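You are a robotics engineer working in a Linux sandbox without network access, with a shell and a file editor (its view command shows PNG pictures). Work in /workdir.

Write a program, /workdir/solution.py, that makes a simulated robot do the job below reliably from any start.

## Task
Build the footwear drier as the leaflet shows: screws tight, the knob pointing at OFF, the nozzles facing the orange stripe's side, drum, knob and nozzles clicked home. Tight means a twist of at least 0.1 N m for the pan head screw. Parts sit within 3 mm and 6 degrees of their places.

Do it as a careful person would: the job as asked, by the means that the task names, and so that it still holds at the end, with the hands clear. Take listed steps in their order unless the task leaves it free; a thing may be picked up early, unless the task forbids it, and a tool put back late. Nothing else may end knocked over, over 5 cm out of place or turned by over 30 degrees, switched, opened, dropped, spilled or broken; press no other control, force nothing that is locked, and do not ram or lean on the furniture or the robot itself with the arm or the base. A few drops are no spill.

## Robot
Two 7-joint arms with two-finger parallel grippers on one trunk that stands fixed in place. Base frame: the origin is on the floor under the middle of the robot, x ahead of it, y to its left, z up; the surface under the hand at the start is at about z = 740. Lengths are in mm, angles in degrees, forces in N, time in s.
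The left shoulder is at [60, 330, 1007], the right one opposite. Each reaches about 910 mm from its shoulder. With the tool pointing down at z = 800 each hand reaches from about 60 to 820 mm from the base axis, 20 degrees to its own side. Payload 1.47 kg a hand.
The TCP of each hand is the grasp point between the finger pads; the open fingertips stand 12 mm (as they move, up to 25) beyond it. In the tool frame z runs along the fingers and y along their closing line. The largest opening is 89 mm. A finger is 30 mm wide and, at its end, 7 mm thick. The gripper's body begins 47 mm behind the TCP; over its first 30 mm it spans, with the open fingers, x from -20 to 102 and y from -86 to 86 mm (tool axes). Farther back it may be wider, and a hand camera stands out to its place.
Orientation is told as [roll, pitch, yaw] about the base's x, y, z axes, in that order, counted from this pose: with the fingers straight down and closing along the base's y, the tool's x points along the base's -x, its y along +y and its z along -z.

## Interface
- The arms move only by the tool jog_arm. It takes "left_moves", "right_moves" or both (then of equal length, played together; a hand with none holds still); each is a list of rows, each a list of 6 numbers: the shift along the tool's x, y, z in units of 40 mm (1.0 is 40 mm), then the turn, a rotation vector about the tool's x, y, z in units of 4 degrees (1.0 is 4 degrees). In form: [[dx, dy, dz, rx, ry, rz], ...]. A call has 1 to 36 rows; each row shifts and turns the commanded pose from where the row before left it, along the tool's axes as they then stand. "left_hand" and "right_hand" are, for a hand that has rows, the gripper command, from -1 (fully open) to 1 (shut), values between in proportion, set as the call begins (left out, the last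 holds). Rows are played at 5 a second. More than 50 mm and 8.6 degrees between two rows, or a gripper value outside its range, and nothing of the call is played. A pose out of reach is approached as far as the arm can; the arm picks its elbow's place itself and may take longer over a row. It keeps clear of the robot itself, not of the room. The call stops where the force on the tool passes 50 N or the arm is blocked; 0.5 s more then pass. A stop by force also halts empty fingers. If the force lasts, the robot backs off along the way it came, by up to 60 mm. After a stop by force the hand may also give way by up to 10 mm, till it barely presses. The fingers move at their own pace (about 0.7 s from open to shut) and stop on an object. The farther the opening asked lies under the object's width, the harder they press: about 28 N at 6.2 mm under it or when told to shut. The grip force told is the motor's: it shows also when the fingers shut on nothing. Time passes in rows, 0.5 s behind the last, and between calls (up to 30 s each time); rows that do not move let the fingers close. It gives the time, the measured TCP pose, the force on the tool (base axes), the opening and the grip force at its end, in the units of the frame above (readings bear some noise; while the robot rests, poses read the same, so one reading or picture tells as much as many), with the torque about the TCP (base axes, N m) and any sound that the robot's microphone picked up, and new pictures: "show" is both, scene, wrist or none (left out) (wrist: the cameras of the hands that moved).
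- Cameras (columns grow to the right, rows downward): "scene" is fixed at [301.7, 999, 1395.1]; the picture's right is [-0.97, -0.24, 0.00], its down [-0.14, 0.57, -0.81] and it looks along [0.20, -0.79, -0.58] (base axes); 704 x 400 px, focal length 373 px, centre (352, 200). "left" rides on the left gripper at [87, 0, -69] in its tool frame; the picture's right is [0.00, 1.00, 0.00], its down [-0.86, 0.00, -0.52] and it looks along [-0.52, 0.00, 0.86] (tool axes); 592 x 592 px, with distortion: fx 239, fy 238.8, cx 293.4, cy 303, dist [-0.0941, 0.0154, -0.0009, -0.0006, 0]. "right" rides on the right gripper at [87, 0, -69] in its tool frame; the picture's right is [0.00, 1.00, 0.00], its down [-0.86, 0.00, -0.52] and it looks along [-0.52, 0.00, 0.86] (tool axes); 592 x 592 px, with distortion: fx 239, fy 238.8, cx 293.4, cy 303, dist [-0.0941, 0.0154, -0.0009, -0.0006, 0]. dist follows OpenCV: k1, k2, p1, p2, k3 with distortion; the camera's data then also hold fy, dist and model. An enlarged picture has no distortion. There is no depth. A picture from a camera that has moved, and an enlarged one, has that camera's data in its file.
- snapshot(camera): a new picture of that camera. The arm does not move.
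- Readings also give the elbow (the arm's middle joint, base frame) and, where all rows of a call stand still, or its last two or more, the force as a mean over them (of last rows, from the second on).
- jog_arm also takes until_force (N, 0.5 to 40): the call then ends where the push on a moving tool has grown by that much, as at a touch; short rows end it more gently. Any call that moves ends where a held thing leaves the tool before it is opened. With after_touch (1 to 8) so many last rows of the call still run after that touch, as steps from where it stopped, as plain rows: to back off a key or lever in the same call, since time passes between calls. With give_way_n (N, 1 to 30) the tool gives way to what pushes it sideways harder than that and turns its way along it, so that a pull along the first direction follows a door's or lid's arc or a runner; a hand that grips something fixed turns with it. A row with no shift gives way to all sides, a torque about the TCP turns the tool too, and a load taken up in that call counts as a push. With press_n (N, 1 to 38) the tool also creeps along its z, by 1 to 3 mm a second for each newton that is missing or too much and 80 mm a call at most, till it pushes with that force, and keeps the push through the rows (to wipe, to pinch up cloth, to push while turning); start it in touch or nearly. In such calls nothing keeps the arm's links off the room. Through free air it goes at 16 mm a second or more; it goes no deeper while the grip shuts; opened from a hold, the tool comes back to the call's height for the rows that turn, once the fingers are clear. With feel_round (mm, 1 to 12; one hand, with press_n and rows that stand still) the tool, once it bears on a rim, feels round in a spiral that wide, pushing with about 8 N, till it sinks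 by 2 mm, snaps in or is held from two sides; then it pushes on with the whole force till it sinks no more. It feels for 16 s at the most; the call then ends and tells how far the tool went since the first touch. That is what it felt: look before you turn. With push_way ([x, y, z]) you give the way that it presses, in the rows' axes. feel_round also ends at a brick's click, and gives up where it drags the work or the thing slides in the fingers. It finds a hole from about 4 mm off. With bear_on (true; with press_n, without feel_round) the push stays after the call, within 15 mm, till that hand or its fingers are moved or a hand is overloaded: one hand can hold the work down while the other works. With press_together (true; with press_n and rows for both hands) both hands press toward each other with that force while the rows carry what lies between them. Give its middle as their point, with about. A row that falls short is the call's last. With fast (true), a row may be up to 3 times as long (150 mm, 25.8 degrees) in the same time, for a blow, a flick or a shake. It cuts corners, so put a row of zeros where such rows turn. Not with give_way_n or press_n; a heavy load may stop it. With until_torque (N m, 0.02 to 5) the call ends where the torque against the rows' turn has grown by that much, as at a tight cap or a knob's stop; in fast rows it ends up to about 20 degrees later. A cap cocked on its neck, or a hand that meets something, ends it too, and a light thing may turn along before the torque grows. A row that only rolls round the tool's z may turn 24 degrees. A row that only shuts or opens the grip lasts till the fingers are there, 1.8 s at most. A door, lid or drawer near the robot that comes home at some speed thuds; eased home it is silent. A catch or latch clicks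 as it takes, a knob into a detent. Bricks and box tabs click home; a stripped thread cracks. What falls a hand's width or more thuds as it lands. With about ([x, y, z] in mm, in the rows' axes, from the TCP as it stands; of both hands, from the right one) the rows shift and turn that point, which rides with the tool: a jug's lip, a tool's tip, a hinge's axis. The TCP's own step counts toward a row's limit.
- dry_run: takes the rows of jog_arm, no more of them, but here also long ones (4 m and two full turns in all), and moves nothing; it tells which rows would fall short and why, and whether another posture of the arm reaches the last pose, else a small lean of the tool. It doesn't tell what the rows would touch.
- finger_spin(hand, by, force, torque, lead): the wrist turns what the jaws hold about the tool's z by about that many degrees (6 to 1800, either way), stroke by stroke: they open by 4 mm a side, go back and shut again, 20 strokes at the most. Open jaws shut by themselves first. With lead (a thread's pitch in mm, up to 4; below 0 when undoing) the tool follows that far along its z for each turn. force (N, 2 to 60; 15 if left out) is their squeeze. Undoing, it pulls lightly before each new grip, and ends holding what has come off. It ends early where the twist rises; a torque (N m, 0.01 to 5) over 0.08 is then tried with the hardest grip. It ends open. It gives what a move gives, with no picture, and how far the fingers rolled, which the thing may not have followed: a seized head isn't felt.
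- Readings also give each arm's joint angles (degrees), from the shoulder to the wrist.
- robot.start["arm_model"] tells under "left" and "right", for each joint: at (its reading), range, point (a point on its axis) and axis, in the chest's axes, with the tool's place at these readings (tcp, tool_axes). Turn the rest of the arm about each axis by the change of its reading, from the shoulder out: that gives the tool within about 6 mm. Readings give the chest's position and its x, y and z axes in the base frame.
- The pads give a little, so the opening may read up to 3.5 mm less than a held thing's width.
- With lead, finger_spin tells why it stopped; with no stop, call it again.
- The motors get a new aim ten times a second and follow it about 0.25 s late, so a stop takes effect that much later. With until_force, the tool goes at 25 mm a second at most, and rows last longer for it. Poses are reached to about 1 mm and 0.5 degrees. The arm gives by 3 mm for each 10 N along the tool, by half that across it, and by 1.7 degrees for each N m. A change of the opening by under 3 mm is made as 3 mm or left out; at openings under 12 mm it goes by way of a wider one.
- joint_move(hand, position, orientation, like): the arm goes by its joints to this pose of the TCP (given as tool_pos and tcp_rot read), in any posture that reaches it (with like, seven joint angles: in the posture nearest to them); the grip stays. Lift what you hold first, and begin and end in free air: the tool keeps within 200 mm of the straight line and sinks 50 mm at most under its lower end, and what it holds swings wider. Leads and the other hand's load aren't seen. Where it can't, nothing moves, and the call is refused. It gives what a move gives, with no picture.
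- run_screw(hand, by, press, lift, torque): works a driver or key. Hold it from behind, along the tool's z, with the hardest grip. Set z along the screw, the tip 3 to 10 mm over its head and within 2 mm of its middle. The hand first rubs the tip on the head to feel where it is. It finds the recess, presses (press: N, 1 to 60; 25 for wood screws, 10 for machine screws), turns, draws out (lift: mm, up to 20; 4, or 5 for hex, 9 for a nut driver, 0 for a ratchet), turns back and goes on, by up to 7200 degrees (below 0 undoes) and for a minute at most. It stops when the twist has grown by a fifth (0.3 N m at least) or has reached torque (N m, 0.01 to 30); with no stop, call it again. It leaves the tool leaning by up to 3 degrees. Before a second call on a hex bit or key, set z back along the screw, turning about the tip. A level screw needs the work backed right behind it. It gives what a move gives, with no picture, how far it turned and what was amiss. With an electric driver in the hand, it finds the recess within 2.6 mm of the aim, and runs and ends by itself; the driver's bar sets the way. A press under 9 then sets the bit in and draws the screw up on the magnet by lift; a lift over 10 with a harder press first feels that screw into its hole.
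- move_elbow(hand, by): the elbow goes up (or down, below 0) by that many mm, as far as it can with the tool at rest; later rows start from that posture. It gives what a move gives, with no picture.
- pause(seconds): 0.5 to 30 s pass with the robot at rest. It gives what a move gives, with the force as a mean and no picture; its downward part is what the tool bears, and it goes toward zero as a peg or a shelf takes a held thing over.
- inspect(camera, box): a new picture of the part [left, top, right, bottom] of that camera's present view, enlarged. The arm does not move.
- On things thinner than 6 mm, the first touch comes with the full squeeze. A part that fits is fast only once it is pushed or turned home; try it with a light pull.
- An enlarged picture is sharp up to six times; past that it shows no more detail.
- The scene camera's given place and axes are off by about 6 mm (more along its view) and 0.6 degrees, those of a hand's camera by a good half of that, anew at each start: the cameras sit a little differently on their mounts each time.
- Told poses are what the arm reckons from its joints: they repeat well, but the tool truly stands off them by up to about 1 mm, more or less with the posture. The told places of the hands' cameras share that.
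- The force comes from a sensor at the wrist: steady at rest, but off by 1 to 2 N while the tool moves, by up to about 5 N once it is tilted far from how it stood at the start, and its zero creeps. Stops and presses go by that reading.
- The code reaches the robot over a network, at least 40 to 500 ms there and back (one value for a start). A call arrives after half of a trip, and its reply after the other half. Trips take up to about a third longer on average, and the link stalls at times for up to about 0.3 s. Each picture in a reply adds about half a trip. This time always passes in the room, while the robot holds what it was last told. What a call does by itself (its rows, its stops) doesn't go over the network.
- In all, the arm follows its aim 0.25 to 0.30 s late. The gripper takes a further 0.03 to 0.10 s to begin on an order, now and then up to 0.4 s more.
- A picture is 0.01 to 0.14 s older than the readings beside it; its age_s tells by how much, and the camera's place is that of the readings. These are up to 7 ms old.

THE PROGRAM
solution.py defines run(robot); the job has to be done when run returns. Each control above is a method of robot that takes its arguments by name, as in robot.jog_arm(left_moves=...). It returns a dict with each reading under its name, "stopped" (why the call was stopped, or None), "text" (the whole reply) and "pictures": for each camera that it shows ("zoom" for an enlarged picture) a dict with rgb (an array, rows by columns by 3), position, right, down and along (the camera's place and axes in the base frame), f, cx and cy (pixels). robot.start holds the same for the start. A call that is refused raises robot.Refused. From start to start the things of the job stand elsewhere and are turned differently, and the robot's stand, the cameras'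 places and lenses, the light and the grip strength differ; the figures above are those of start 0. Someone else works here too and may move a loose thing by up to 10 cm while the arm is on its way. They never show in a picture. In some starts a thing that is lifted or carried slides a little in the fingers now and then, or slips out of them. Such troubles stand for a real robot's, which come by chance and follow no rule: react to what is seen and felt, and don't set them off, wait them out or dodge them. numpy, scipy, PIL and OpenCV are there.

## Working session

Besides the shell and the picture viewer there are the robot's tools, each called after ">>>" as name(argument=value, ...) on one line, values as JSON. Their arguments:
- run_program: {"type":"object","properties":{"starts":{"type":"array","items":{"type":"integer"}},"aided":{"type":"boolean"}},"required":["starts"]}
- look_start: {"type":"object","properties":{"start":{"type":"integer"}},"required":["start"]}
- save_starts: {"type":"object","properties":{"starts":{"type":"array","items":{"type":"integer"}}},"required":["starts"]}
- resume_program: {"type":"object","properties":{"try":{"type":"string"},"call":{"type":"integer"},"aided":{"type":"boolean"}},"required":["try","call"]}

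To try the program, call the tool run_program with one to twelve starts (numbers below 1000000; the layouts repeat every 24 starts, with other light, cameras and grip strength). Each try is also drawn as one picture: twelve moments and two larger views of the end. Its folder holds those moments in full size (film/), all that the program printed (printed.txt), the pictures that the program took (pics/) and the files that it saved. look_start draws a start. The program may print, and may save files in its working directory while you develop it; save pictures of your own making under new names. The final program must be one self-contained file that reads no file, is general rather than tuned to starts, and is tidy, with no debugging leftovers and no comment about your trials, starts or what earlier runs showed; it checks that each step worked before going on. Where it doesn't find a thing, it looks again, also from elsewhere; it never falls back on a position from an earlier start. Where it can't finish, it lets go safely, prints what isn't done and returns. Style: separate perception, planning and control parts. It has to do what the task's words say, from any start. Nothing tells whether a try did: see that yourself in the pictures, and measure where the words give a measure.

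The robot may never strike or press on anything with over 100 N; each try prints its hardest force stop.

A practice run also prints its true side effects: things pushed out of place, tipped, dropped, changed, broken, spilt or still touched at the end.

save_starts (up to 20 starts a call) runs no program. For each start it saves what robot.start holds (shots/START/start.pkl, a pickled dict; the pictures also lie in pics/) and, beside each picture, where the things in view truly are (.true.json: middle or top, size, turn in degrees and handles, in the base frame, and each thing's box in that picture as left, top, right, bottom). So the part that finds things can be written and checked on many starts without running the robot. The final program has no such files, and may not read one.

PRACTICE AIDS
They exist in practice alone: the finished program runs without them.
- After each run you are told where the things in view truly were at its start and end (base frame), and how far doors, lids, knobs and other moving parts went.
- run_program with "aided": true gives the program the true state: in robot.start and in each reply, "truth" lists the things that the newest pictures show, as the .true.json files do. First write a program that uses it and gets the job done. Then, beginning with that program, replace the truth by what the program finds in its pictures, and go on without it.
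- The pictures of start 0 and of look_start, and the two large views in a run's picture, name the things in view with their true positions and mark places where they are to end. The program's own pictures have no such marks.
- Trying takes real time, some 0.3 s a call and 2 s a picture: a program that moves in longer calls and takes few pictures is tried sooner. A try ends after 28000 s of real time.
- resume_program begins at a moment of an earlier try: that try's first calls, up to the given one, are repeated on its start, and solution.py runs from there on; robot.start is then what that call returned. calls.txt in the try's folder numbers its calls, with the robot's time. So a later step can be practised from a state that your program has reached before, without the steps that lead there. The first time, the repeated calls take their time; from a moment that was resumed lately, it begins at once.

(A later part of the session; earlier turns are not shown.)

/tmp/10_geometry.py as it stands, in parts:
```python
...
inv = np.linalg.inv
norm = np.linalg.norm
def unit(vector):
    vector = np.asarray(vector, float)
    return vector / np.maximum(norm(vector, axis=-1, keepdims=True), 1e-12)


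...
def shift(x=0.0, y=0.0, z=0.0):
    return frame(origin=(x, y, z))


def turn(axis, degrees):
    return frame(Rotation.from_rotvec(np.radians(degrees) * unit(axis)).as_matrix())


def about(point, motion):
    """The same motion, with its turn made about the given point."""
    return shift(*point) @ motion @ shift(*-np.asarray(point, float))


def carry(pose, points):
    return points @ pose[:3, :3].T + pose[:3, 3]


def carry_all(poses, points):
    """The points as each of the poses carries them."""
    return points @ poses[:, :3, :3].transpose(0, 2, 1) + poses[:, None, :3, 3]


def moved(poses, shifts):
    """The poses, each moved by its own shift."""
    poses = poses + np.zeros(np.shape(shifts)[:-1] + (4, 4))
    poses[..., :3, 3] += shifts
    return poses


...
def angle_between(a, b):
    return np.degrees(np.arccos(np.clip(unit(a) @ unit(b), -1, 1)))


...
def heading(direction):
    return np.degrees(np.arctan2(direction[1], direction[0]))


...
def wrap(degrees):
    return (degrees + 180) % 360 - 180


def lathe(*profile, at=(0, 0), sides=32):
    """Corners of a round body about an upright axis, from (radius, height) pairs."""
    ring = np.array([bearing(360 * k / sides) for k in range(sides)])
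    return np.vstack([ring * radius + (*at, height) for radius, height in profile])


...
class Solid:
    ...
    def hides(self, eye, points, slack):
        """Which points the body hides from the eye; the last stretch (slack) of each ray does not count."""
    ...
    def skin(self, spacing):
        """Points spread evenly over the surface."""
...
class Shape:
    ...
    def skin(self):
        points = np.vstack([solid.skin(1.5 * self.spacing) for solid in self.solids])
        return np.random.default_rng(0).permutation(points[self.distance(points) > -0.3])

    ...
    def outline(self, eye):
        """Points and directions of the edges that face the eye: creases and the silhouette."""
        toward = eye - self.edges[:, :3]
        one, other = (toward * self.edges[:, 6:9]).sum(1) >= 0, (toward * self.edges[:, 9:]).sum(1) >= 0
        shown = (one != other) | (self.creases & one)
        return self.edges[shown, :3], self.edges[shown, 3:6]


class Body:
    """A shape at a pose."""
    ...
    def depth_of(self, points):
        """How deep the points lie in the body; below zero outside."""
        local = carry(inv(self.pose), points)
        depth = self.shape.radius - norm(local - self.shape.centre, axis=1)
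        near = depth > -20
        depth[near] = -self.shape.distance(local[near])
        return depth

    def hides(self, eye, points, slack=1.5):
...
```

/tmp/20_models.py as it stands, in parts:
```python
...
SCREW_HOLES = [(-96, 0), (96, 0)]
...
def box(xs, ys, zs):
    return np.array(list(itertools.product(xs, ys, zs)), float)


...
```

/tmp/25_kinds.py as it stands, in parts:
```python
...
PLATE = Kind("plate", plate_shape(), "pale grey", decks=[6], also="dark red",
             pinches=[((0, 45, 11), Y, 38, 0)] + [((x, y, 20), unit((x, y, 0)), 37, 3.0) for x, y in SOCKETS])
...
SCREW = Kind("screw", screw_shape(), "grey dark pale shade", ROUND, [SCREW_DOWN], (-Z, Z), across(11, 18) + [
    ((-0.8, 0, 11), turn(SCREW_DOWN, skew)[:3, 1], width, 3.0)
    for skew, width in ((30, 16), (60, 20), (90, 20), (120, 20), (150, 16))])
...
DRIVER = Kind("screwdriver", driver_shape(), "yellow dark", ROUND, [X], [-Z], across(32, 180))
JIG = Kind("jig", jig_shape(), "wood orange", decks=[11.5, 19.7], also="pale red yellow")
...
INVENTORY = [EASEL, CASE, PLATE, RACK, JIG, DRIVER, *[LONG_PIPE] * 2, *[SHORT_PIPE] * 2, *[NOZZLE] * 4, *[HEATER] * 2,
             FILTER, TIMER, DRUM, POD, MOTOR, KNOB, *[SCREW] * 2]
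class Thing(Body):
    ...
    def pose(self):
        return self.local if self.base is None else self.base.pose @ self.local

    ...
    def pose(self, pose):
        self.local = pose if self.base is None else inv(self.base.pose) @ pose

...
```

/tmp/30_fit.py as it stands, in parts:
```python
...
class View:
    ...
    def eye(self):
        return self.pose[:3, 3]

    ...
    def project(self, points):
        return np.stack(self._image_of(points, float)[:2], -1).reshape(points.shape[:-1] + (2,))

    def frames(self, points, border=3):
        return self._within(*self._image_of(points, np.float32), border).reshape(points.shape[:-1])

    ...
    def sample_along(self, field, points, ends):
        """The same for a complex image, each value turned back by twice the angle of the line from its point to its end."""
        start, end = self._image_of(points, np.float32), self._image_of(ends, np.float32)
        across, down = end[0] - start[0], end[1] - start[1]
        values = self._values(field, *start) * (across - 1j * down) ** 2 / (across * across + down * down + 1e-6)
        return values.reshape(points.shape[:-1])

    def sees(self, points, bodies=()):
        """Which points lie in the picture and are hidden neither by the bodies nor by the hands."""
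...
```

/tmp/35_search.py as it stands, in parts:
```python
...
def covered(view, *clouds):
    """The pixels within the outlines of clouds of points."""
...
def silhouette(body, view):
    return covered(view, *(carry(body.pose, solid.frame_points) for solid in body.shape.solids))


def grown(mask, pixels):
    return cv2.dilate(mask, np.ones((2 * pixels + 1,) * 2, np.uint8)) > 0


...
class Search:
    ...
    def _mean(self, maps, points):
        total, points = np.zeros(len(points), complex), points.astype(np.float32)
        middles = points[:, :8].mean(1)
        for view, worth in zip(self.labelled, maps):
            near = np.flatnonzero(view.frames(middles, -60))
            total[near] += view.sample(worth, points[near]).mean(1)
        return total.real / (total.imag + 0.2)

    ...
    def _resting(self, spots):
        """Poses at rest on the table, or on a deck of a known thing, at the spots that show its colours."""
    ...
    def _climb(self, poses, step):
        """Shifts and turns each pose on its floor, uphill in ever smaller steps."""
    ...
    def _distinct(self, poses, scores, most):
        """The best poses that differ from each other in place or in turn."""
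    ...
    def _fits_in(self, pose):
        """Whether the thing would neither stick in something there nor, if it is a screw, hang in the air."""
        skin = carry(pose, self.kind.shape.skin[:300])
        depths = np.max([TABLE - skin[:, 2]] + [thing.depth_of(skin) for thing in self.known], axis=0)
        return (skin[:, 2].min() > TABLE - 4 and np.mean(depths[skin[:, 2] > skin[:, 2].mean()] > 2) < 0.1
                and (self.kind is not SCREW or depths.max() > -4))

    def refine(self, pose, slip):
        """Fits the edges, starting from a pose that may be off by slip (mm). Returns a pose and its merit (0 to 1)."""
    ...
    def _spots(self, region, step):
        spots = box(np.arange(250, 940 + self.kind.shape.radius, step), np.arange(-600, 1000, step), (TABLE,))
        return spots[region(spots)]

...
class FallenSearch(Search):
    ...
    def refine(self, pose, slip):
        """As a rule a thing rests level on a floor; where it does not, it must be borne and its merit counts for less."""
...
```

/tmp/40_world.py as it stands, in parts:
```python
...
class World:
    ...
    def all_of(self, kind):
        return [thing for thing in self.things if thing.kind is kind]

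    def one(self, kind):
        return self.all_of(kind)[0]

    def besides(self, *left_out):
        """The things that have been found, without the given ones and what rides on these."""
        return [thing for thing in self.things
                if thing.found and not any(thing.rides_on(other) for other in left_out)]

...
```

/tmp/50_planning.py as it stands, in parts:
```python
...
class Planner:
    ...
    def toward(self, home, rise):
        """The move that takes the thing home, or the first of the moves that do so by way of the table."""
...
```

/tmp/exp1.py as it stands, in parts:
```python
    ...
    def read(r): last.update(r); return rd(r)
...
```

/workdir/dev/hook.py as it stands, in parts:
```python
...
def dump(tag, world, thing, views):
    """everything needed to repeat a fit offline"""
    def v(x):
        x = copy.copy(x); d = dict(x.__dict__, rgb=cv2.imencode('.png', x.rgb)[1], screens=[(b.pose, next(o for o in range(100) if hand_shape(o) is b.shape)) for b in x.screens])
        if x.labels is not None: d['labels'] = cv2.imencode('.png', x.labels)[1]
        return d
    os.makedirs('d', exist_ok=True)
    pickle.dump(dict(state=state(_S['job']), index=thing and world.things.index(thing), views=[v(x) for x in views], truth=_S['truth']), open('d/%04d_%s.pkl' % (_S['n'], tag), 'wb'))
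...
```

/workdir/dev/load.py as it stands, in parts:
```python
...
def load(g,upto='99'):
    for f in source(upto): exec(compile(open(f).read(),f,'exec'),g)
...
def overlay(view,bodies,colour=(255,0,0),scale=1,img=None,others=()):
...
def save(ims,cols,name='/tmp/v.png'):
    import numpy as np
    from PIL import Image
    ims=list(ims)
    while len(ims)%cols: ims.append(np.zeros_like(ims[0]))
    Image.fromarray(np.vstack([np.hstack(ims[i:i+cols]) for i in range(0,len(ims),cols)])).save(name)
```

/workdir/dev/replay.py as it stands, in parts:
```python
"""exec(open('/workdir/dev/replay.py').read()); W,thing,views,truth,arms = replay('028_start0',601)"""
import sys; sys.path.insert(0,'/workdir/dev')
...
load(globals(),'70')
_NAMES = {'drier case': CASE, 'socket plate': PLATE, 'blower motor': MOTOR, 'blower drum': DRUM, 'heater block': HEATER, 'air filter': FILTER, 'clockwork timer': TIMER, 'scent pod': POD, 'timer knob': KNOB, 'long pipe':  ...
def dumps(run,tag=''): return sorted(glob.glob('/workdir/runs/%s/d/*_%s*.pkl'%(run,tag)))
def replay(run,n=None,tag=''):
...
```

```bash
cd /workdir; cat > /tmp/t3.py <<'EOF'
exec(open('/workdir/dev/replay.py').read())
import os
items=pickle.load(open('/tmp/screw_items.pkl','rb')); out=[]
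for f in items:
    W,t,views,truth,arms=replay(f)
    z=[v for v in views if v.labels is None]
    if not z: continue
    v=z[-1]; ts=[x for x in truth if x['name']=='pan head screw']
    seated=[o for o in W.all_of(SCREW) if o is not t and o.found]
    ts=[x for x in ts if not any(norm(o.centre-x['centre'])<4 for o in seated)]
    ins=[x for x in ts if v.frames(np.array(x['centre']),20)]
    out.append(dict(f=f,pos=bool(ins),true=ins[0] if ins else None,tag=f.split('_')[-1][:-4],scale=v.focal[0]/norm(t.heart-v.eye),nz=len(z),guess=t.centre,all=ts))
pickle.dump(out,open('/tmp/screw_set.pkl','wb'))
import collections
print(collections.Counter((o['tag'],o['pos'],None if not o['pos'] else (o['true'].get('tilt',0) if o['true'].get('tilt',0) in (0,79) else 'x', int(o['true']['centre'][2])//5*5)) for o in out))
print(np.percentile([o['scale'] for o in out],(0,10,50,90,100)))
seen=set(); tiles=[]
for o in out:
    if not o['pos']: continue
    tr=o['true']; key=(o['f'].split('/')[3],tuple(np.round(np.array(tr['centre'])/4)))
    odd=tr.get('tilt',0) not in (0,79) or (tr.get('tilt')==79 and tr['centre'][2]>747)
    if key in seen or not odd: continue
    seen.add(key)
    W,t,views,truth,arms=replay(o['f']); v=[v for v in views if v.labels is None][-1]
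    c=v.project(np.array(tr['centre'])); s=v.focal[0]/norm(tr['centre']-v.eye); r=22*s
    M=np.array([[100/r,0,100-c[0]*100/r],[0,100/r,100-c[1]*100/r]]); im=cv2.warpAffine(cv2.GaussianBlur(v.rgb,(0,0),r/250),M,(200,200))
    cv2.putText(im,'%s %s t%d z%d'%(o['f'].split('/')[3].replace('_start','/')[1:],os.path.basename(o['f'])[:4],tr.get('tilt',0),tr['centre'][2]),(2,12),0,0.42,(255,0,0),1); tiles.append(im)
print(len(tiles)); save(tiles[:24],6)
EOF
python /tmp/t3.py; grep -n "def save" -A8 dev/load.py; grep -n "def overlay" -A12 dev/load.py
```

```text
Counter({('locate', False, None): 321, ('locate', True, (79, 740)): 138, ('measure', True, (0, 795)): 93, ('measure', True, (0, 790)): 71, ('locate', True, (79, 755)): 29, ('measure', True, ('x', 800)): 20, ('measure', True, (79, 800)): 13, ('measure', True, (0, 800)): 7, ('locate', True, ('x', 755)): 7, ('locate', True, (79, 800)): 6, ('locate', True, ('x', 800)): 5, ('measure', True, ('x', 795)): 5, ('measure', False, None): 2, ('locate', True, (0, 760)): 2})
[3.98648012 4.58231075 7.22667543 8.6270741  8.75442733]
16
28:def save(ims,cols,name='/tmp/v.png'):
29-    import numpy as np
30-    from PIL import Image
31-    ims=list(ims)
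32-    while len(ims)%cols: ims.append(np.zeros_like(ims[0]))
33-    Image.fromarray(np.vstack([np.hstack(ims[i:i+cols]) for i in range(0,len(ims),cols)])).save(name)
19:def overlay(view,bodies,colour=(255,0,0),scale=1,img=None,others=()):
20-    import cv2,numpy as np
21-    if img is None: img=cv2.resize(view.rgb,None,fx=scale,fy=scale,interpolation=cv2.INTER_CUBIC)
22-    for b in bodies:
23-        e=np.linalg.inv(b.pose)@np.r_[view.eye,1]
24-        p,_=b.shape.outline(e[:3]); w=p@b.pose[:3,:3].T+b.pose[:3,3]
25-        w=w[view.sees(w,[b,*others])]
26-        for u,v in (view.project(w)+.5)*scale-.5: cv2.circle(img,(int(round(u*4)),int(round(v*4))),3,colour,-1,cv2.LINE_AA,2)
27-    return img
28-def save(ims,cols,name='/tmp/v.png'):
29-    import numpy as np
30-    from PIL import Image
31-    ims=list(ims)
```

View /tmp/v.png

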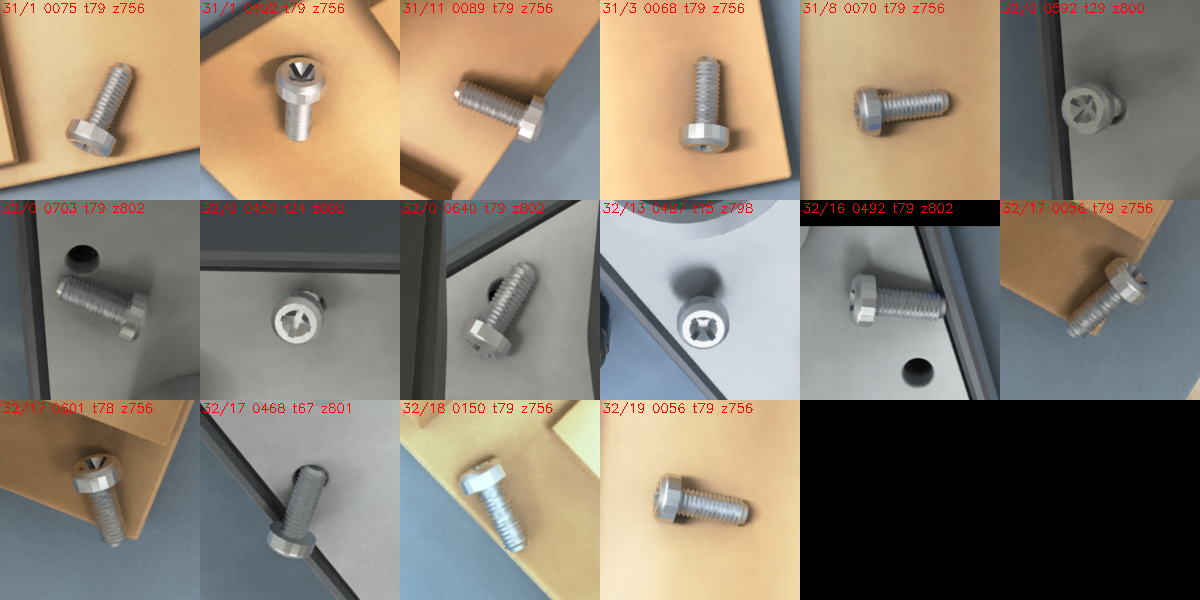

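```bash
cd /workdir; cat > /tmp/ss.py <<'EOF'
def fine_detail(view, known, scale):
    """From 1 where an enlarged view (of so many pixels a mm) is busy with fine detail to -1 where it is smooth."""
    light = np.log(view.rgb.astype(np.float32) + 25).mean(2)
    ripple = np.abs(cv2.GaussianBlur(light, (0, 0), max(0.12 * scale, 0.8)) - cv2.GaussianBlur(light, (0, 0), max(0.3 * scale, 2)))
    busy = (ripple > max(P['a'], P['b'] * np.median(ripple))).astype(np.uint8)
    drawn = np.zeros_like(busy)
    for body in known:
        points, ways = body.shape.outline(carry(inv(body.pose), view.eye))
        seen = view.sees(carry(body.pose, points), known)
        ends = carry(body.pose, points[seen, None] + np.array([[-0.5], [0.5]]) * body.shape.spacing * ways[seen, None])
        cv2.polylines(drawn, np.rint(view.project(ends)).astype(np.int32), False, 1, round(P['w'] * scale))
    for body in [*view.screens, *(thing for thing in known if not thing.kind.decks)]:
        if body in view.screens or view.sees(body.skin()[:40], known).any():
            drawn |= grown(silhouette(body, view), round(scale))
    disc = lambda d: cv2.getStructuringElement(cv2.MORPH_ELLIPSE, (round(d * scale) | 1,) * 2)
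    busy = cv2.morphologyEx(cv2.morphologyEx(busy & ~drawn, cv2.MORPH_CLOSE, disc(P['c'])), cv2.MORPH_OPEN, disc(P['o']))
    return np.where(busy, 1, np.float32(drawn) - 1)
P=dict(a=0.012,b=5,w=1.6,c=3.5,o=2.5)
EOF
cat > /tmp/t4.py <<'EOF'
exec(open('/workdir/dev/replay.py').read()); exec(open('/tmp/ss.py').read())
import os
out=pickle.load(open('/tmp/screw_set.pkl','rb')); seen=set(); tiles=[]; rng=np.random.default_rng(1)
sel=[]
for o in out:
    if not o['pos']: continue
    tr=o['true']; key=(o['f'].split('/')[3],tuple(np.round(np.array(tr['centre'])/4)))
    odd=tr.get('tilt',0) not in (0,79) or (tr.get('tilt')==79 and tr['centre'][2]>790)
    if key in seen or not odd: continue
    seen.add(key); sel.append(o)
sel+=list(rng.choice([o for o in out if o['pos'] and o['tag']=='locate'],9))+list(rng.choice([o for o in out if not o['pos']],8))
for o in sel[:24]:
    W,t,views,truth,arms=replay(o['f']); v=[v for v in views if v.labels is None][-1]
    m=fine_detail(v,W.besides(t),o['scale'])
    im=v.rgb.astype(float); im[m>0]=im[m>0]*.6+(100,0,0); im[m==0]=im[m==0]*.7+(0,0,70)
    tiles.append(cv2.resize(np.uint8(im),(200,200),interpolation=cv2.INTER_AREA))
save(tiles,6)
EOF
python /tmp/t4.py
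```

```text
(no output)
```

View /tmp/v.png

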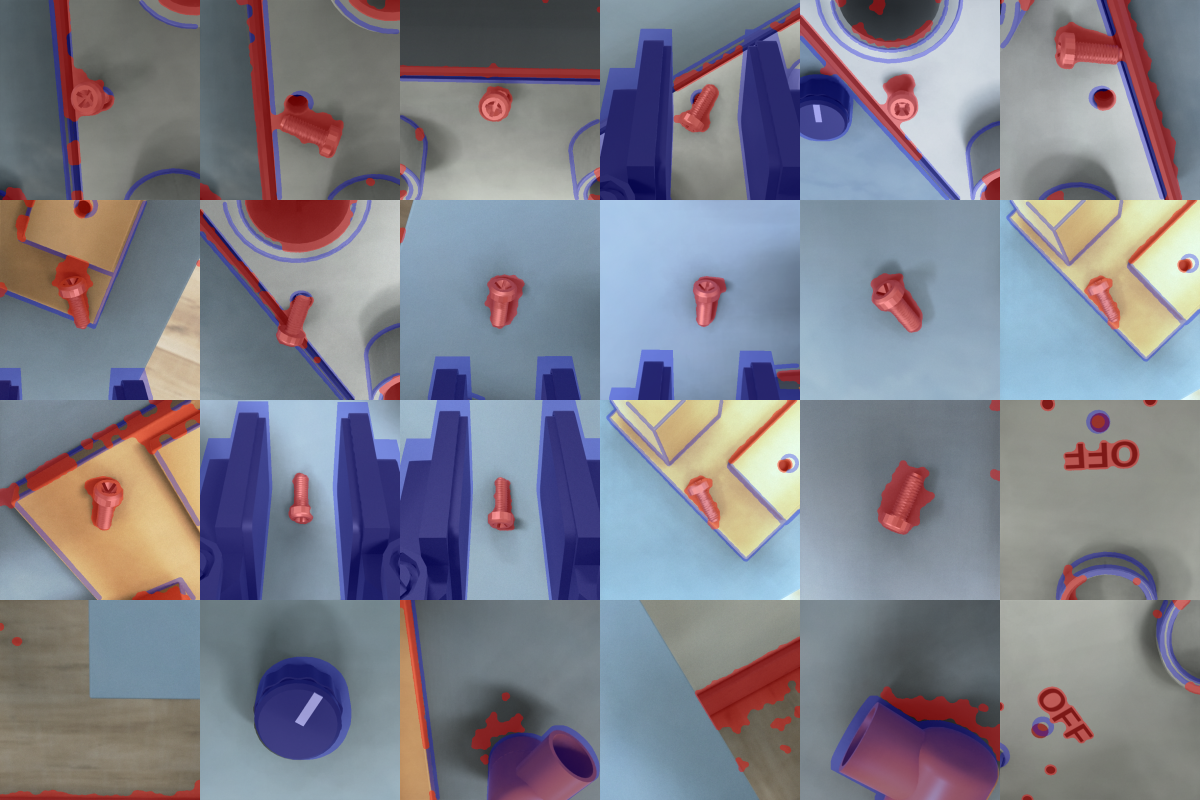

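```bash
cd /workdir; cat > /tmp/ss.py <<'EOF'
def fine_detail(view, known, scale):
    """For an enlarged view of so many pixels a mm: 1 where it is busy with fine detail, -1 where it is smooth,
    and 0 where the hands or the known things account for it."""
    light = np.sqrt(view.rgb.astype(np.float32).mean(2) + 10)
    fine, coarse = (cv2.GaussianBlur(light, (0, 0), blur * max(scale, 6.5)) for blur in (0.12, 0.3))
    ripple = np.abs(fine - coarse)
    drawn = np.zeros(ripple.shape, np.uint8)
    for body in known:
        points, ways = body.shape.outline(carry(inv(body.pose), view.eye))
        seen = view.sees(carry(body.pose, points), known)
        ends = carry(body.pose, points[seen, None] + np.outer((-0.5, 0.5), body.shape.spacing)[None] * ways[seen, None])
        cv2.polylines(drawn, np.rint(view.project(ends)).astype(np.int32), False, 1, round(2 * scale))
    for body in [*view.screens, *(thing for thing in known if not thing.kind.decks)]:
        if body in view.screens or view.sees(body.skin()[:40], known).any():
            drawn |= grown(silhouette(body, view), round(scale))
    busy = (ripple > max(P['a'], P['b'] * np.median(ripple))) & ~drawn
    for step, size in ((cv2.MORPH_CLOSE, 3.5), (cv2.MORPH_OPEN, 2.5)):
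        busy = cv2.morphologyEx(busy, step, cv2.getStructuringElement(cv2.MORPH_ELLIPSE, (round(size * scale) | 1,) * 2))
    return np.where(busy, 1, np.float32(drawn) - 1)


class ScrewSearch(Search):
    """Looks for a screw in enlarged views, in which it shows as a patch of fine detail."""

    def __init__(self, views, known, near):
        self.kind, self.views, self.labelled, self.known, self.riders = SCREW, views, views, known, ()
        self.scales = [view.focal[0] / norm(view.eye - near) for view in views]
        self.details = [fine_detail(view, known, scale) for view, scale in zip(views, self.scales)]
        self.skin = [(cv2.GaussianBlur(detail, (0, 0), 0.7 * scale) + 1j).astype(np.complex64)
                     for detail, scale in zip(self.details, self.scales)]
        self.marks = None

    def score(self, poses, detail):
        return self._mean(self.skin, carry_all(poses, SCREW.shape.skin[:detail]))

    def _likely(self, hearts, most):
        worth = self._mean(self.skin, hearts[:, None])
        ring = np.mean([self._mean(self.skin, hearts[:, None] + spoke) for spoke in lathe((14, 0), sides=12)], axis=0)
        best = np.argsort(ring - worth)[:most]
        return hearts[best[worth[best] > 0]]

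    def _in_holes(self):
        """Poses with the tip in one of the holes in view, upright or leaning."""
        mouths = [carry(thing.pose, np.array(hole)) for thing in self.known for hole in thing.kind.holes]
        leans = [(0, 0, 10)] + [(tilt, yaw, 7.5 - tilt / 10) for tilt in (13, 25, 40, 55, 68) for yaw in range(0, 360, 20)]
        return np.array([shift(*mouth) @ turn(Z, yaw) @ turn(Y, tilt) @ shift(z=-depth) for mouth in mouths
                         if self.views[-1].frames(mouth) for tilt, yaw, depth in leans]).reshape(-1, 4, 4)

    def _shown(self, pose, view):
        """The pixels that the screw covers, leaving out what is down a hole."""
        parts = [carry(pose, solid.skin(2.5)) for solid in SCREW.shape.solids]
        return covered(view, *(part[~np.any([thing.hides(view.eye, part) for thing in self.known if thing.kind.decks] + [np.zeros(len(part),bool)], axis=0)] for part in parts)) > 0

    def features(self, pose):
        inside, around = [], []
        for view, detail, scale in zip(self.views, self.details, self.scales):
            shown = self._shown(pose, view)
            if view.frames(carry(pose, SCREW.heart)) and shown.any():
                ring = grown(np.uint8(shown), round(3.5 * scale)) & ~grown(np.uint8(shown), round(scale))
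                inside.append(detail[shown].mean()); around.append((detail[ring]>0).mean())
        return np.mean(inside or [-1]), np.mean(around or [1])

    def guesses(self, region):
        spots = self._spots(region, 1.5)
        poses = self._resting(spots[self.views[-1].frames(spots, -300)])
        found = []
        if len(poses):
            poses, scores = self._climb(self._distinct(poses, self.score(poses, 60), 24), 2)
            possible = [self._fits_in(pose) for pose in poses]
            found += list(self._distinct(poses[possible], scores[possible], 12))
        poses = self._in_holes()
        if len(poses):
            scores = self._mean(self.skin, carry_all(poses, np.vstack([lathe((4.5, 18), sides=12), lathe((2, 12), sides=6)])))
            found += list(poses[np.argsort(-scores)[:min(12, (scores > 0.3).sum())]])
        return found, 1.5

    def _merit(self, pose, support):
        return (support, *self.features(pose))
P=dict(a=0.08,b=5)
for k in INVENTORY: k.holes=[]
PLATE.holes=[(*at,6) for at in SCREW_HOLES]; JIG.holes=[(-28.5,y,19.7) for y in (-30,10)]
EOF
cat > /tmp/t5.py <<'EOF'
exec(open('/workdir/dev/replay.py').read()); exec(open('/tmp/ss.py').read())
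import os,time
out=pickle.load(open('/tmp/screw_set.pkl','rb')); part=int(sys.argv[1]); res=[]
sel=[o for i,o in enumerate(out) if (o['pos'] and (o['tag']=='locate' and (o['true']['tilt']!=79 or o['true']['centre'][2]>750 or i%3==0) or o['tag']=='measure' and (o['true'].get('tilt',0) or i%8==0))) or (not o['pos'] and i%4==0)]
for o in sel[part::2]:
    W,t,views,truth,arms=replay(o['f']); z=[v for v in views if v.labels is None][-1:]
    t0=time.time(); S=ScrewSearch(z,W.besides(t),t.heart)
    poses,slip=S.guesses(lambda p: norm((p-t.heart)[:,:2],axis=1)<70); t1=time.time()
    r=[S.refine(p,slip) for p in poses]
    res.append(dict(o,r=r,t=(t1-t0,time.time()-t1)))
pickle.dump(res,open('/tmp/res%d.pkl'%part,'wb'))
EOF
cat > /tmp/t6.py <<'EOF'
exec(open('/workdir/dev/replay.py').read())
import os
res=sum((pickle.load(open('/tmp/res%d.pkl'%i,'rb')) for i in (0,1)),[])
print(len(res),np.mean([r['t'] for r in res],0))
M=eval(sys.argv[1]) if len(sys.argv)>1 else lambda s,i,a: s+0.2*(i-1)-0.3*a
good=[];neg=[]
for o in res:
    name=o['f'].split('/')[3].replace('_start','/')[1:]+' '+os.path.basename(o['f'])[:6]
    r=sorted(o['r'],key=lambda x:-M(*x[1]))
    if not o['pos']:
        if r: neg.append((round(M(*r[0][1]),2),name,np.round(r[0][1],2).tolist()))
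        continue
    tr=o['true']
    def e(p): return norm(carry(p,SCREW.shape.centre)-tr['centre']), angle_between(p[:3,2],Z)-tr.get('tilt',0)
    ok=lambda p: e(p)[0]<3.5 and abs(e(p)[1])<10
    if r and ok(r[0][0]): good.append((round(M(*r[0][1]),2),name))
    else:
        g=[x for x in r if ok(x[0])]
        print('BAD',name,'t%d z%d'%(tr.get('tilt',0),tr['centre'][2]),r and (np.round(e(r[0][0])),np.round(r[0][1],2)),'| true',g and np.round(g[0][1],2))
print(len(good),sorted(good)[:10],np.percentile([g[0] for g in good],(10,50,90)))
print(len(neg),sorted(neg)[::-1][:8])
EOF
(OMP_NUM_THREADS=1 python /tmp/t5.py 0 & OMP_NUM_THREADS=1 python /tmp/t5.py 1; wait); python /tmp/t6.py
```

```text
230 [0.33371691 0.40138519]
BAD 31/11 1840_m t0 z792 (array([10., 14.]), array([0.72, 0.7 , 0.  ])) | true []
BAD 31/11 2698_m t0 z792 (array([69., 79.]), array([0.46, 0.68, 0.11])) | true []
BAD 31/3 0699_m t0 z792 (array([11., 27.]), array([0.82, 1.  , 0.02])) | true []
BAD 31/5 0448_m t0 z798 (array([48., 79.]), array([0.79, 0.82, 0.42])) | true []
BAD 32/0 0522_m t29 z800 (array([55., 50.]), array([0.32, 1.  , 0.95])) | true []
BAD 32/0 0653_m t79 z802 (array([  1., -35.]), array([0.71, 0.9 , 0.1 ])) | true []
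BAD 32/0 0665_m t79 z802 (array([  4., -33.]), array([0.66, 0.62, 0.28])) | true []
BAD 32/13 0561_m t15 z798 (array([4., 6.]), array([0.85, 0.95, 0.13])) | true []
BAD 32/17 0482_m t67 z801 (array([ 67., -67.]), array([0.39, 0.93, 0.24])) | true []
BAD 32/17 0523_m t67 z801 (array([56., 12.]), array([0.3 , 1.  , 0.31])) | true []
BAD 32/17 0620_m t67 z801 (array([59., 12.]), array([0.61, 1.  , 0.75])) | true []
BAD 32/18 0479_l t79 z756 (array([  9., -79.]), array([0.6 , 1.  , 0.64])) | true [0.56 1.   0.51]
BAD 31/11 0696_m t0 z797 (array([59., 79.]), array([0.42, 1.  , 0.89])) | true []
BAD 31/11 2482_m t0 z792 (array([67., 79.]), array([0.89, 0.  , 0.35])) | true []
BAD 31/2 0718_m t0 z792 (array([10., 35.]), array([0.82, 1.  , 0.  ])) | true []
BAD 31/7 0491_m t0 z793 (array([ 9., 15.]), array([0.88, 1.  , 0.1 ])) | true []
BAD 31/8 0736_l t79 z744 (array([8., 0.]), array([0.55, 0.65, 0.31])) | true []
BAD 32/12 0488_m t0 z802 (array([ 69., 180.]), array([0.86, 0.91, 0.26])) | true [0.87 0.6  0.26]
BAD 32/17 0056_l t79 z756 (array([ 39., 101.]), array([0.77, 0.93, 0.  ])) | true [0.75 0.89 0.14]
BAD 32/17 0468_m t67 z801 (array([  4., -36.]), array([0.68, 0.43, 0.05])) | true []
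BAD 32/17 0502_m t67 z801 (array([62., 12.]), array([0.31, 0.99, 0.25])) | true []
BAD 32/17 0595_m t67 z801 (array([60., 12.]), array([0.32, 0.93, 0.22])) | true []
127 [(np.float64(0.47), '32/0 0661_m'), (np.float64(0.5), '32/17 0061_l'), (np.float64(0.52), '31/2 0502_l'), (np.float64(0.52), '32/17 0493_l'), (np.float64(0.58), '32/0 0381_l'), (np.float64(0.61), '32/16 0392_l'), (np.float64(0.63), '32/12 0528_l'), (np.float64(0.63), '32/17 0696_l'), (np.float64(0.65), '32/18 0551_l'), (np.float64(0.66), '31/11 0556_l')] [0.676 0.76  0.83 ]
61 [(np.float64(0.75), '32/16 1560_l', [0.82, 0.62, 0.0]), (np.float64(0.67), '32/16 1693_l', [0.75, 0.64, 0.0]), (np.float64(0.66), '32/16 1821_l', [0.85, 0.85, 0.54]), (np.float64(0.62), '32/16 0657_l', [0.83, 0.0, 0.04]), (np.float64(0.56), '31/9 1067_m', [0.8, 0.01, 0.16]), (np.float64(0.54), '32/16 0577_l', [0.76, 0.0, 0.04]), (np.float64(0.49), '31/8 0581_l', [0.62, 0.9, 0.36]), (np.float64(0.48), '32/16 1860_l', [0.63, 0.31, 0.03])]
```

```bash
cd /workdir; cat > /tmp/t7.py <<'EOF'
exec(open('/workdir/dev/replay.py').read()); exec(open('/tmp/ss.py').read())
import os
res=sum((pickle.load(open('/tmp/res%d.pkl'%i,'rb')) for i in (0,1)),[])
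M=lambda s,i,a: s+0.2*(i-1)-0.3*a
tiles=[]
for key in sys.argv[1].split(','):
    o=[o for o in res if (o['f'].split('/')[3].replace('_start','/')[1:]+' '+os.path.basename(o['f'])[:4])==key][0]
    W,t,views,truth,arms=replay(o['f']); v=[v for v in views if v.labels is None][-1]
    r=sorted(o['r'],key=lambda x:-M(*x[1]))
    im=v.rgb.copy(); m=fine_detail(v,W.besides(t),o['scale'])
    im[cv2.morphologyEx(np.uint8(m>0),cv2.MORPH_GRADIENT,np.ones((3,3)))>0]=(0,255,0)
    if r: im=overlay(v,[Body(SCREW.shape,r[0][0])],img=im)
    c=v.project(np.array(o['true']['centre']) if o['pos'] else carry(r[0][0],SCREW.heart)); rad=26*o['scale']
    A=np.array([[100/rad,0,100-c[0]*100/rad],[0,100/rad,100-c[1]*100/rad]]); im=cv2.warpAffine(cv2.GaussianBlur(im,(0,0),rad/300),A,(200,200))
    cv2.putText(im,key,(2,12),0,0.45,(255,0,0),1); tiles.append(im)
save(tiles,6)
EOF
python /tmp/t7.py "31/11 1840,31/3 0699,31/2 0718,31/7 0491,32/0 0653,32/0 0665,32/13 0561,32/17 0468,32/17 0482,32/0 0522,31/11 0696,32/18 0479,31/8 0736,32/17 0056,32/12 0488,32/16 1560,32/16 1693,32/16 1821,32/16 0657,31/9 1067,32/17 0061,31/2 0502,32/17 0493,32/0 0381"
```

```text
(no output)
```

View /tmp/v.png

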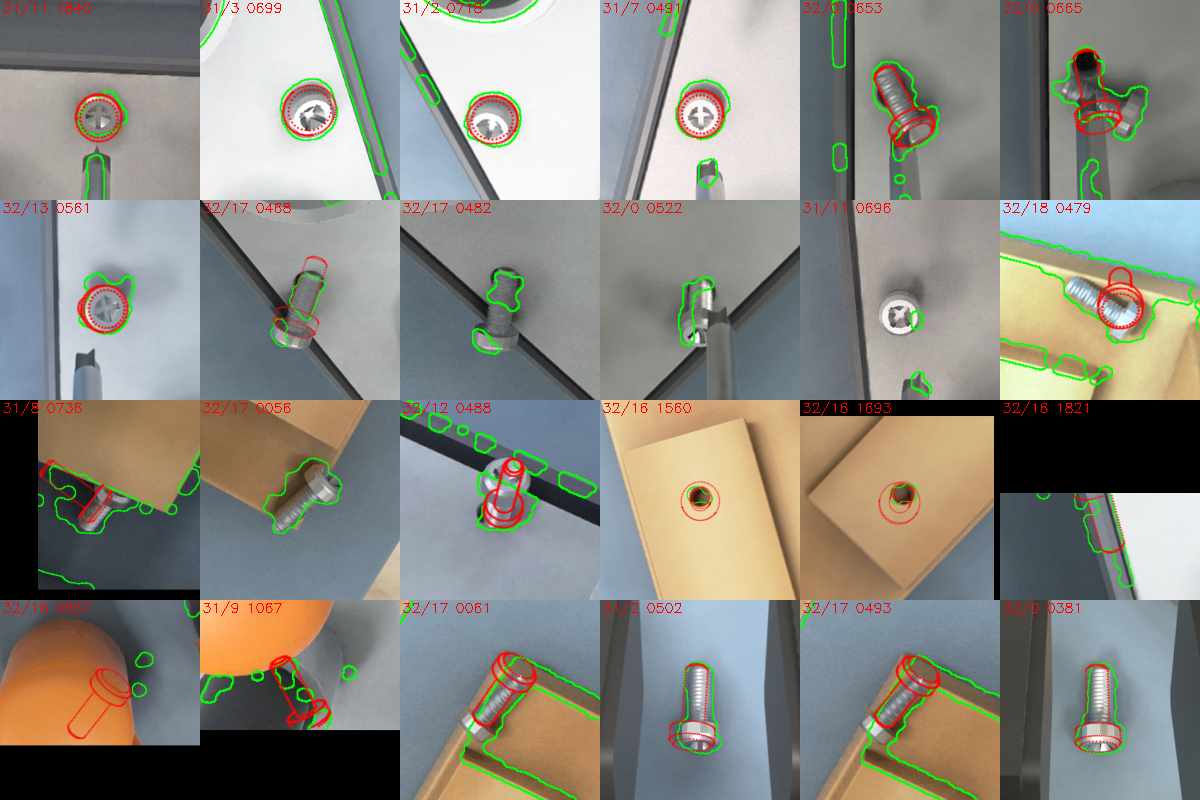

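```bash
cd /workdir; python - <<'EOF'
s=open('/tmp/ss.py').read()
i=s.index('class ScrewSearch'); j=s.index("P=dict")
s=s[:i]+'''class ScrewSearch(Search):
    """Looks for a screw in enlarged views, in which it shows as a patch of fine detail with a striped shank."""

    AXIS = box((0,), (0,), np.arange(2, 15, 2))

    def __init__(self, views, known, near):
        self.kind, self.views, self.labelled, self.known, self.riders = SCREW, views, views, known, ()
        self.scales = [view.focal[0] / norm(view.eye - near) for view in views]
        self.details = [fine_detail(view, known, scale) for view, scale in zip(views, self.scales)]
        self.skin = [(cv2.GaussianBlur(detail, (0, 0), 0.7 * scale) + 0.5j * (1 + np.abs(detail))).astype(np.complex64)
                     for detail, scale in zip(self.details, self.scales)]
        self.stripes = [stripes(view, scale) for view, scale in zip(views, self.scales)]

    def _thread(self, poses):
        starts, ends = (carry_all(poses, self.AXIS + step * Z) for step in (0, 1))
        return np.mean([view.sample_along(field, starts, ends).real.mean(1) for view, field in zip(self.views, self.stripes)], axis=0)

    def score(self, poses, detail):
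        return self._mean(self.skin, carry_all(poses, SCREW.shape.skin[:detail])) + 0.5 * self._thread(poses)

    def _likely(self, hearts, most):
        worth = self._mean(self.skin, hearts[:, None])
        ring = np.mean([self._mean(self.skin, hearts[:, None] + spoke) for spoke in lathe((14, 0), sides=12)], axis=0)
        best = np.argsort(ring - worth)[:most]
        return hearts[best[worth[best] > 0]]

    def _in_holes(self):
        """Poses with the tip in one of the holes in view, upright or leaning."""
        mouths = [carry(thing.pose, np.array(hole)) for thing in self.known for hole in thing.kind.holes]
        leans = [turn(Z, yaw) @ turn(Y, tilt) @ shift(z=tilt / 10 - 7.5) for tilt in (13, 25, 40, 55, 68) for yaw in range(0, 360, 20)]
        for mouth in filter(self.views[-1].frames, mouths):
            for poses, most in ((moved(np.eye(4), np.outer((-10, -13, -16), Z)), 3), (np.array(leans), 10)):
                poses = moved(poses, mouth)
                scores = self.score(poses, 60)
                yield from poses[np.argsort(-scores)[:min(most, (scores > 0.3).sum())]]

    def features(self, pose):
        inside, around, visible, thread, stripy = [], [], [], [], []
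        parts = [carry(pose, solid.skin(2.5)) for solid in SCREW.shape.solids]
        outside = np.max([np.full(len(np.vstack(parts)), -9)]+[thing.depth_of(np.vstack(parts)) for thing in self.known if thing.kind.holes], axis=0) < 0.5
        for view, detail, scale, field in zip(self.views, self.details, self.scales, self.stripes):
            seen = [view.sees(part, self.known) for part in parts]
            shown = covered(view, *(part[some] for part, some in zip(parts, seen)))
            if shown.any():
                ring = grown(shown, round(3.5 * scale)) & ~grown(shown, round(scale))
                inside.append(detail[shown > 0].mean()); around.append((detail[ring]>0).mean()); visible.append(np.concatenate(seen)[outside].mean())
                axis = carry(pose, self.AXIS); toward = unit(view.eye - axis[3]); side = unit(toward - pose[:3,2]*(toward@pose[:3,2]))
                some = view.sees(axis + 2.9 * side, [*self.known, Body(SCREW.shape, pose)])
                stripy.append(some.mean()*np.sqrt(1-(toward@pose[:3,2])**2)); thread.append((view.sample_along(field, axis+2.9*side, axis+2.9*side+pose[:3,2]).real*some).mean())
        return np.mean(inside or [-1]), np.mean(around or [1]), max(visible,default=0), np.mean(thread or [0]), np.mean(stripy or [0]), pose[2,2]

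    def guesses(self, region):
        spots = self._spots(region, 1.5)
        poses = self._resting(spots[self.views[-1].frames(spots, -300)])
        found = []
        if len(poses):
            poses, scores = self._climb(self._distinct(poses, self.score(poses, 60), 24), 2)
            possible = [self._fits_in(pose) for pose in poses]
            found += list(self._distinct(poses[possible], scores[possible], 10))
            found += [about(carry(pose, SCREW.shape.centre), turn(Z, 180)) @ pose for pose in found[:4]]
        return found + list(self._in_holes()), 1.5

    def _merit(self, pose, support):
        return (support, *self.features(pose))


def stripes(view, scale):
    """Complex numbers with twice the angle across the fine stripes of an enlarged view."""
    light = np.sqrt(view.rgb.astype(np.float32).mean(2) + 10)
    light = cv2.GaussianBlur(light, (0, 0), 0.6) - cv2.GaussianBlur(light, (0, 0), 0.35 * scale)
    squares = (cv2.Sobel(light, -1, 1, 0) + 1j * cv2.Sobel(light, -1, 0, 1)) ** 2
    squares /= np.abs(squares) + P['e']
    return (cv2.GaussianBlur(squares.real, (0, 0), 0.6 * scale) + 1j * cv2.GaussianBlur(squares.imag, (0, 0), 0.6 * scale)).astype(np.complex64)
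'''+s[j:].replace("b=5","b=5,e=0.15")
open('/tmp/ss.py','w').write(s)
s=open('/tmp/t5.py').read()
s=s.replace("    t0=time.time()","    if W.one(DRIVER).base in arms or (o['pos'] and norm(t.centre-o['true']['centre'])>60) or not z[0].frames(t.heart): continue\n    t0=time.time()")
open('/tmp/t5.py','w').write(s)
s=open('/tmp/t6.py').read()
s=s.replace("lambda s,i,a: s+0.2*(i-1)-0.3*a","lambda s,i,a,v,t,x,up: s*min(1,v/0.8)+0.2*(i-1)-0.2*a+0.25*(t-0.4*x)-0.06*(abs(up)>0.97 and v>0 and x>=0)")
s=s.replace("good.append((round(M(*r[0][1]),2),name))","good.append((round(M(*r[0][1]),2),name,np.round(r[0][1],2).tolist(),tr.get('tilt',0),int(wrap(heading(r[0][0][:3,2])-tr['yaw']))))")
s=s.replace("print(len(good),sorted(good)[:10],","print(len(good),*sorted(good)[:8],sep='\\n');print([g[-1] for g in good if g[-2]==79]);print(np.percentile([g[2] for g in good if g[-2]==79],(10,50,90),axis=0),")
s=s.replace("print(len(neg),sorted(neg)[::-1][:8])","print(len(neg),*sorted(neg)[::-1][:8],sep='\\n')")
open('/tmp/t6.py','w').write(s)
s=open('/tmp/t7.py').read()
s=s.replace("lambda s,i,a: s+0.2*(i-1)-0.3*a","lambda s,i,a,v,t,x,up: s*min(1,v/0.8)+0.2*(i-1)-0.2*a+0.25*(t-0.4*x)-0.06*(abs(up)>0.97 and v>0 and x>=0)")
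open('/tmp/t7.py','w').write(s)
EOF
(OMP_NUM_THREADS=1 python /tmp/t5.py 0 & OMP_NUM_THREADS=1 python /tmp/t5.py 1; wait); python /tmp/t6.py | sed 's/np.float64//g; s/array//g'
```

```text
210 [0.33324094 0.50909562]
BAD 31/11 2698_m t0 z792 (([31., 79.]), ([0.5 , 0.46, 0.1 , 0.65, 0.11, 0.29, 0.19])) | true []
BAD 31/3 0699_m t0 z792 (([10., 24.]), ([0.82, 1.  , 0.03, 0.95, 0.  , 0.  , 0.91])) | true [0.88 1.   0.11 0.64 0.   0.   1.  ]
BAD 32/15 0058_l t0 z762 (([5., 0.]), ([0.92, 0.87, 0.01, 1.  , 0.  , 0.  , 1.  ])) | true [0.9  0.87 0.   0.98 0.   0.   1.  ]
BAD 32/17 0523_m t67 z801 (([59., 12.]), ([0.3 , 1.  , 0.41, 0.73, 0.08, 0.41, 0.19])) | true []
BAD 31/11 2482_m t0 z792 (([30., 79.]), ([0.59, 0.19, 0.01, 0.61, 0.05, 0.14, 0.19])) | true []
BAD 31/2 0718_m t0 z792 (([10., 35.]), ([0.82, 1.  , 0.  , 1.  , 0.  , 0.  , 0.82])) | true [0.8  1.   0.06 0.75 0.05 0.09 1.  ]
BAD 31/8 0736_l t79 z744 (([9., 0.]), ([0.57, 0.55, 0.31, 0.99, 0.03, 1.  , 0.19])) | true [0.35 0.58 0.24 1.   0.02 0.99 0.19]
BAD 32/17 0056_l t79 z756 (([ 39., 101.]), ([ 0.78,  0.93,  0.  ,  0.83,  0.57,  0.02, -1.  ])) | true [0.75 0.89 0.14 1.   0.4  0.94 0.19]
BAD 32/17 0690_l t78 z756 (([  7., 102.]), ([ 0.67,  0.82,  0.13,  1.  ,  0.57,  0.11, -1.  ])) | true [0.74 0.81 0.04 1.   0.32 0.99 0.19]
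120
((0.53), '32/17 0493_l', [0.63, 0.86, 0.24, 1.0, 0.24, 0.82, 0.19], 79, 22)
((0.6), '31/2 0502_l', [0.62, 0.81, 0.03, 1.0, 0.48, 0.93, 0.19], 79, -177)
((0.61), '32/12 0488_m', [0.87, 0.6, 0.26, 0.92, -0.14, 0.38, 1.0], 0, -111)
((0.62), '31/9 0450_l', [0.62, 1.0, 0.09, 1.0, 0.4, 0.79, 0.19], 79, -178)
((0.63), '32/0 0381_l', [0.63, 0.83, 0.04, 1.0, 0.57, 0.94, 0.19], 79, -122)
((0.63), '32/17 0595_m', [0.8, 0.19, 0.0, 1.0, 0.36, 0.95, 0.39], 67, -76)
((0.63), '32/18 0538_l', [0.69, 0.88, 0.09, 1.0, 0.33, 0.99, 0.19], 79, 122)
((0.64), '32/12 0528_l', [0.64, 0.97, 0.0, 1.0, 0.37, 0.93, 0.19], 79, 80)
[-124, -125, -101, -100, -179, -123, -125, 179, 179, -125, 126, 179, 54, -178, -122, 54, 55, 55, -124, -124, -124, -125, 79, 79, -179, -178, 126, 125, -124, -82, -83, -83, -83, 179, -179, 179, 179, 124, 125, 126, 122, 125, -179, -179, -178, -101, -178, -125, -124, -177, 179, -125, 125, -124, 125, 53, 124, 56, 55, -87, 54, 55, -123, -124, 79, 80, 128, -123, 125, -122, -83, -83, -83, -83, 55, 22, 179, 179, 123, 125, 125, 124, 124, 125, 126]
[[0.7   0.864 0.02  1.    0.174 0.774 0.19 ]
 [0.8   0.99  0.09  1.    0.38  0.96  0.19 ]
 [0.856 1.    0.23  1.    0.532 1.    0.19 ]] [0.65  0.76  0.831]
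61
((0.73), '32/16 1560_l', [0.77, 0.66, 0.0, 0.83, 0.41, 0.05, -1.0])
((0.67), '32/16 1693_l', [0.76, 0.64, 0.0, 0.83, 0.25, 0.15, -1.0])
((0.64), '32/0 0791_l', [0.76, 0.64, 0.0, 0.83, 0.12, 0.16, -1.0])
((0.39), '32/16 1456_l', [0.46, 0.76, 0.1, 1.0, 0.39, 0.97, 0.19])
((0.38), '32/16 1584_l', [0.45, 0.75, 0.11, 1.0, 0.39, 0.97, 0.19])
((0.38), '32/16 1026_l', [0.45, 0.77, 0.1, 1.0, 0.37, 0.97, 0.19])
((0.38), '32/16 0674_l', [0.44, 0.85, 0.07, 1.0, 0.32, 0.98, 0.19])
((0.37), '32/16 1860_l', [0.44, 0.84, 0.07, 1.0, 0.3, 0.98, 0.19])
```

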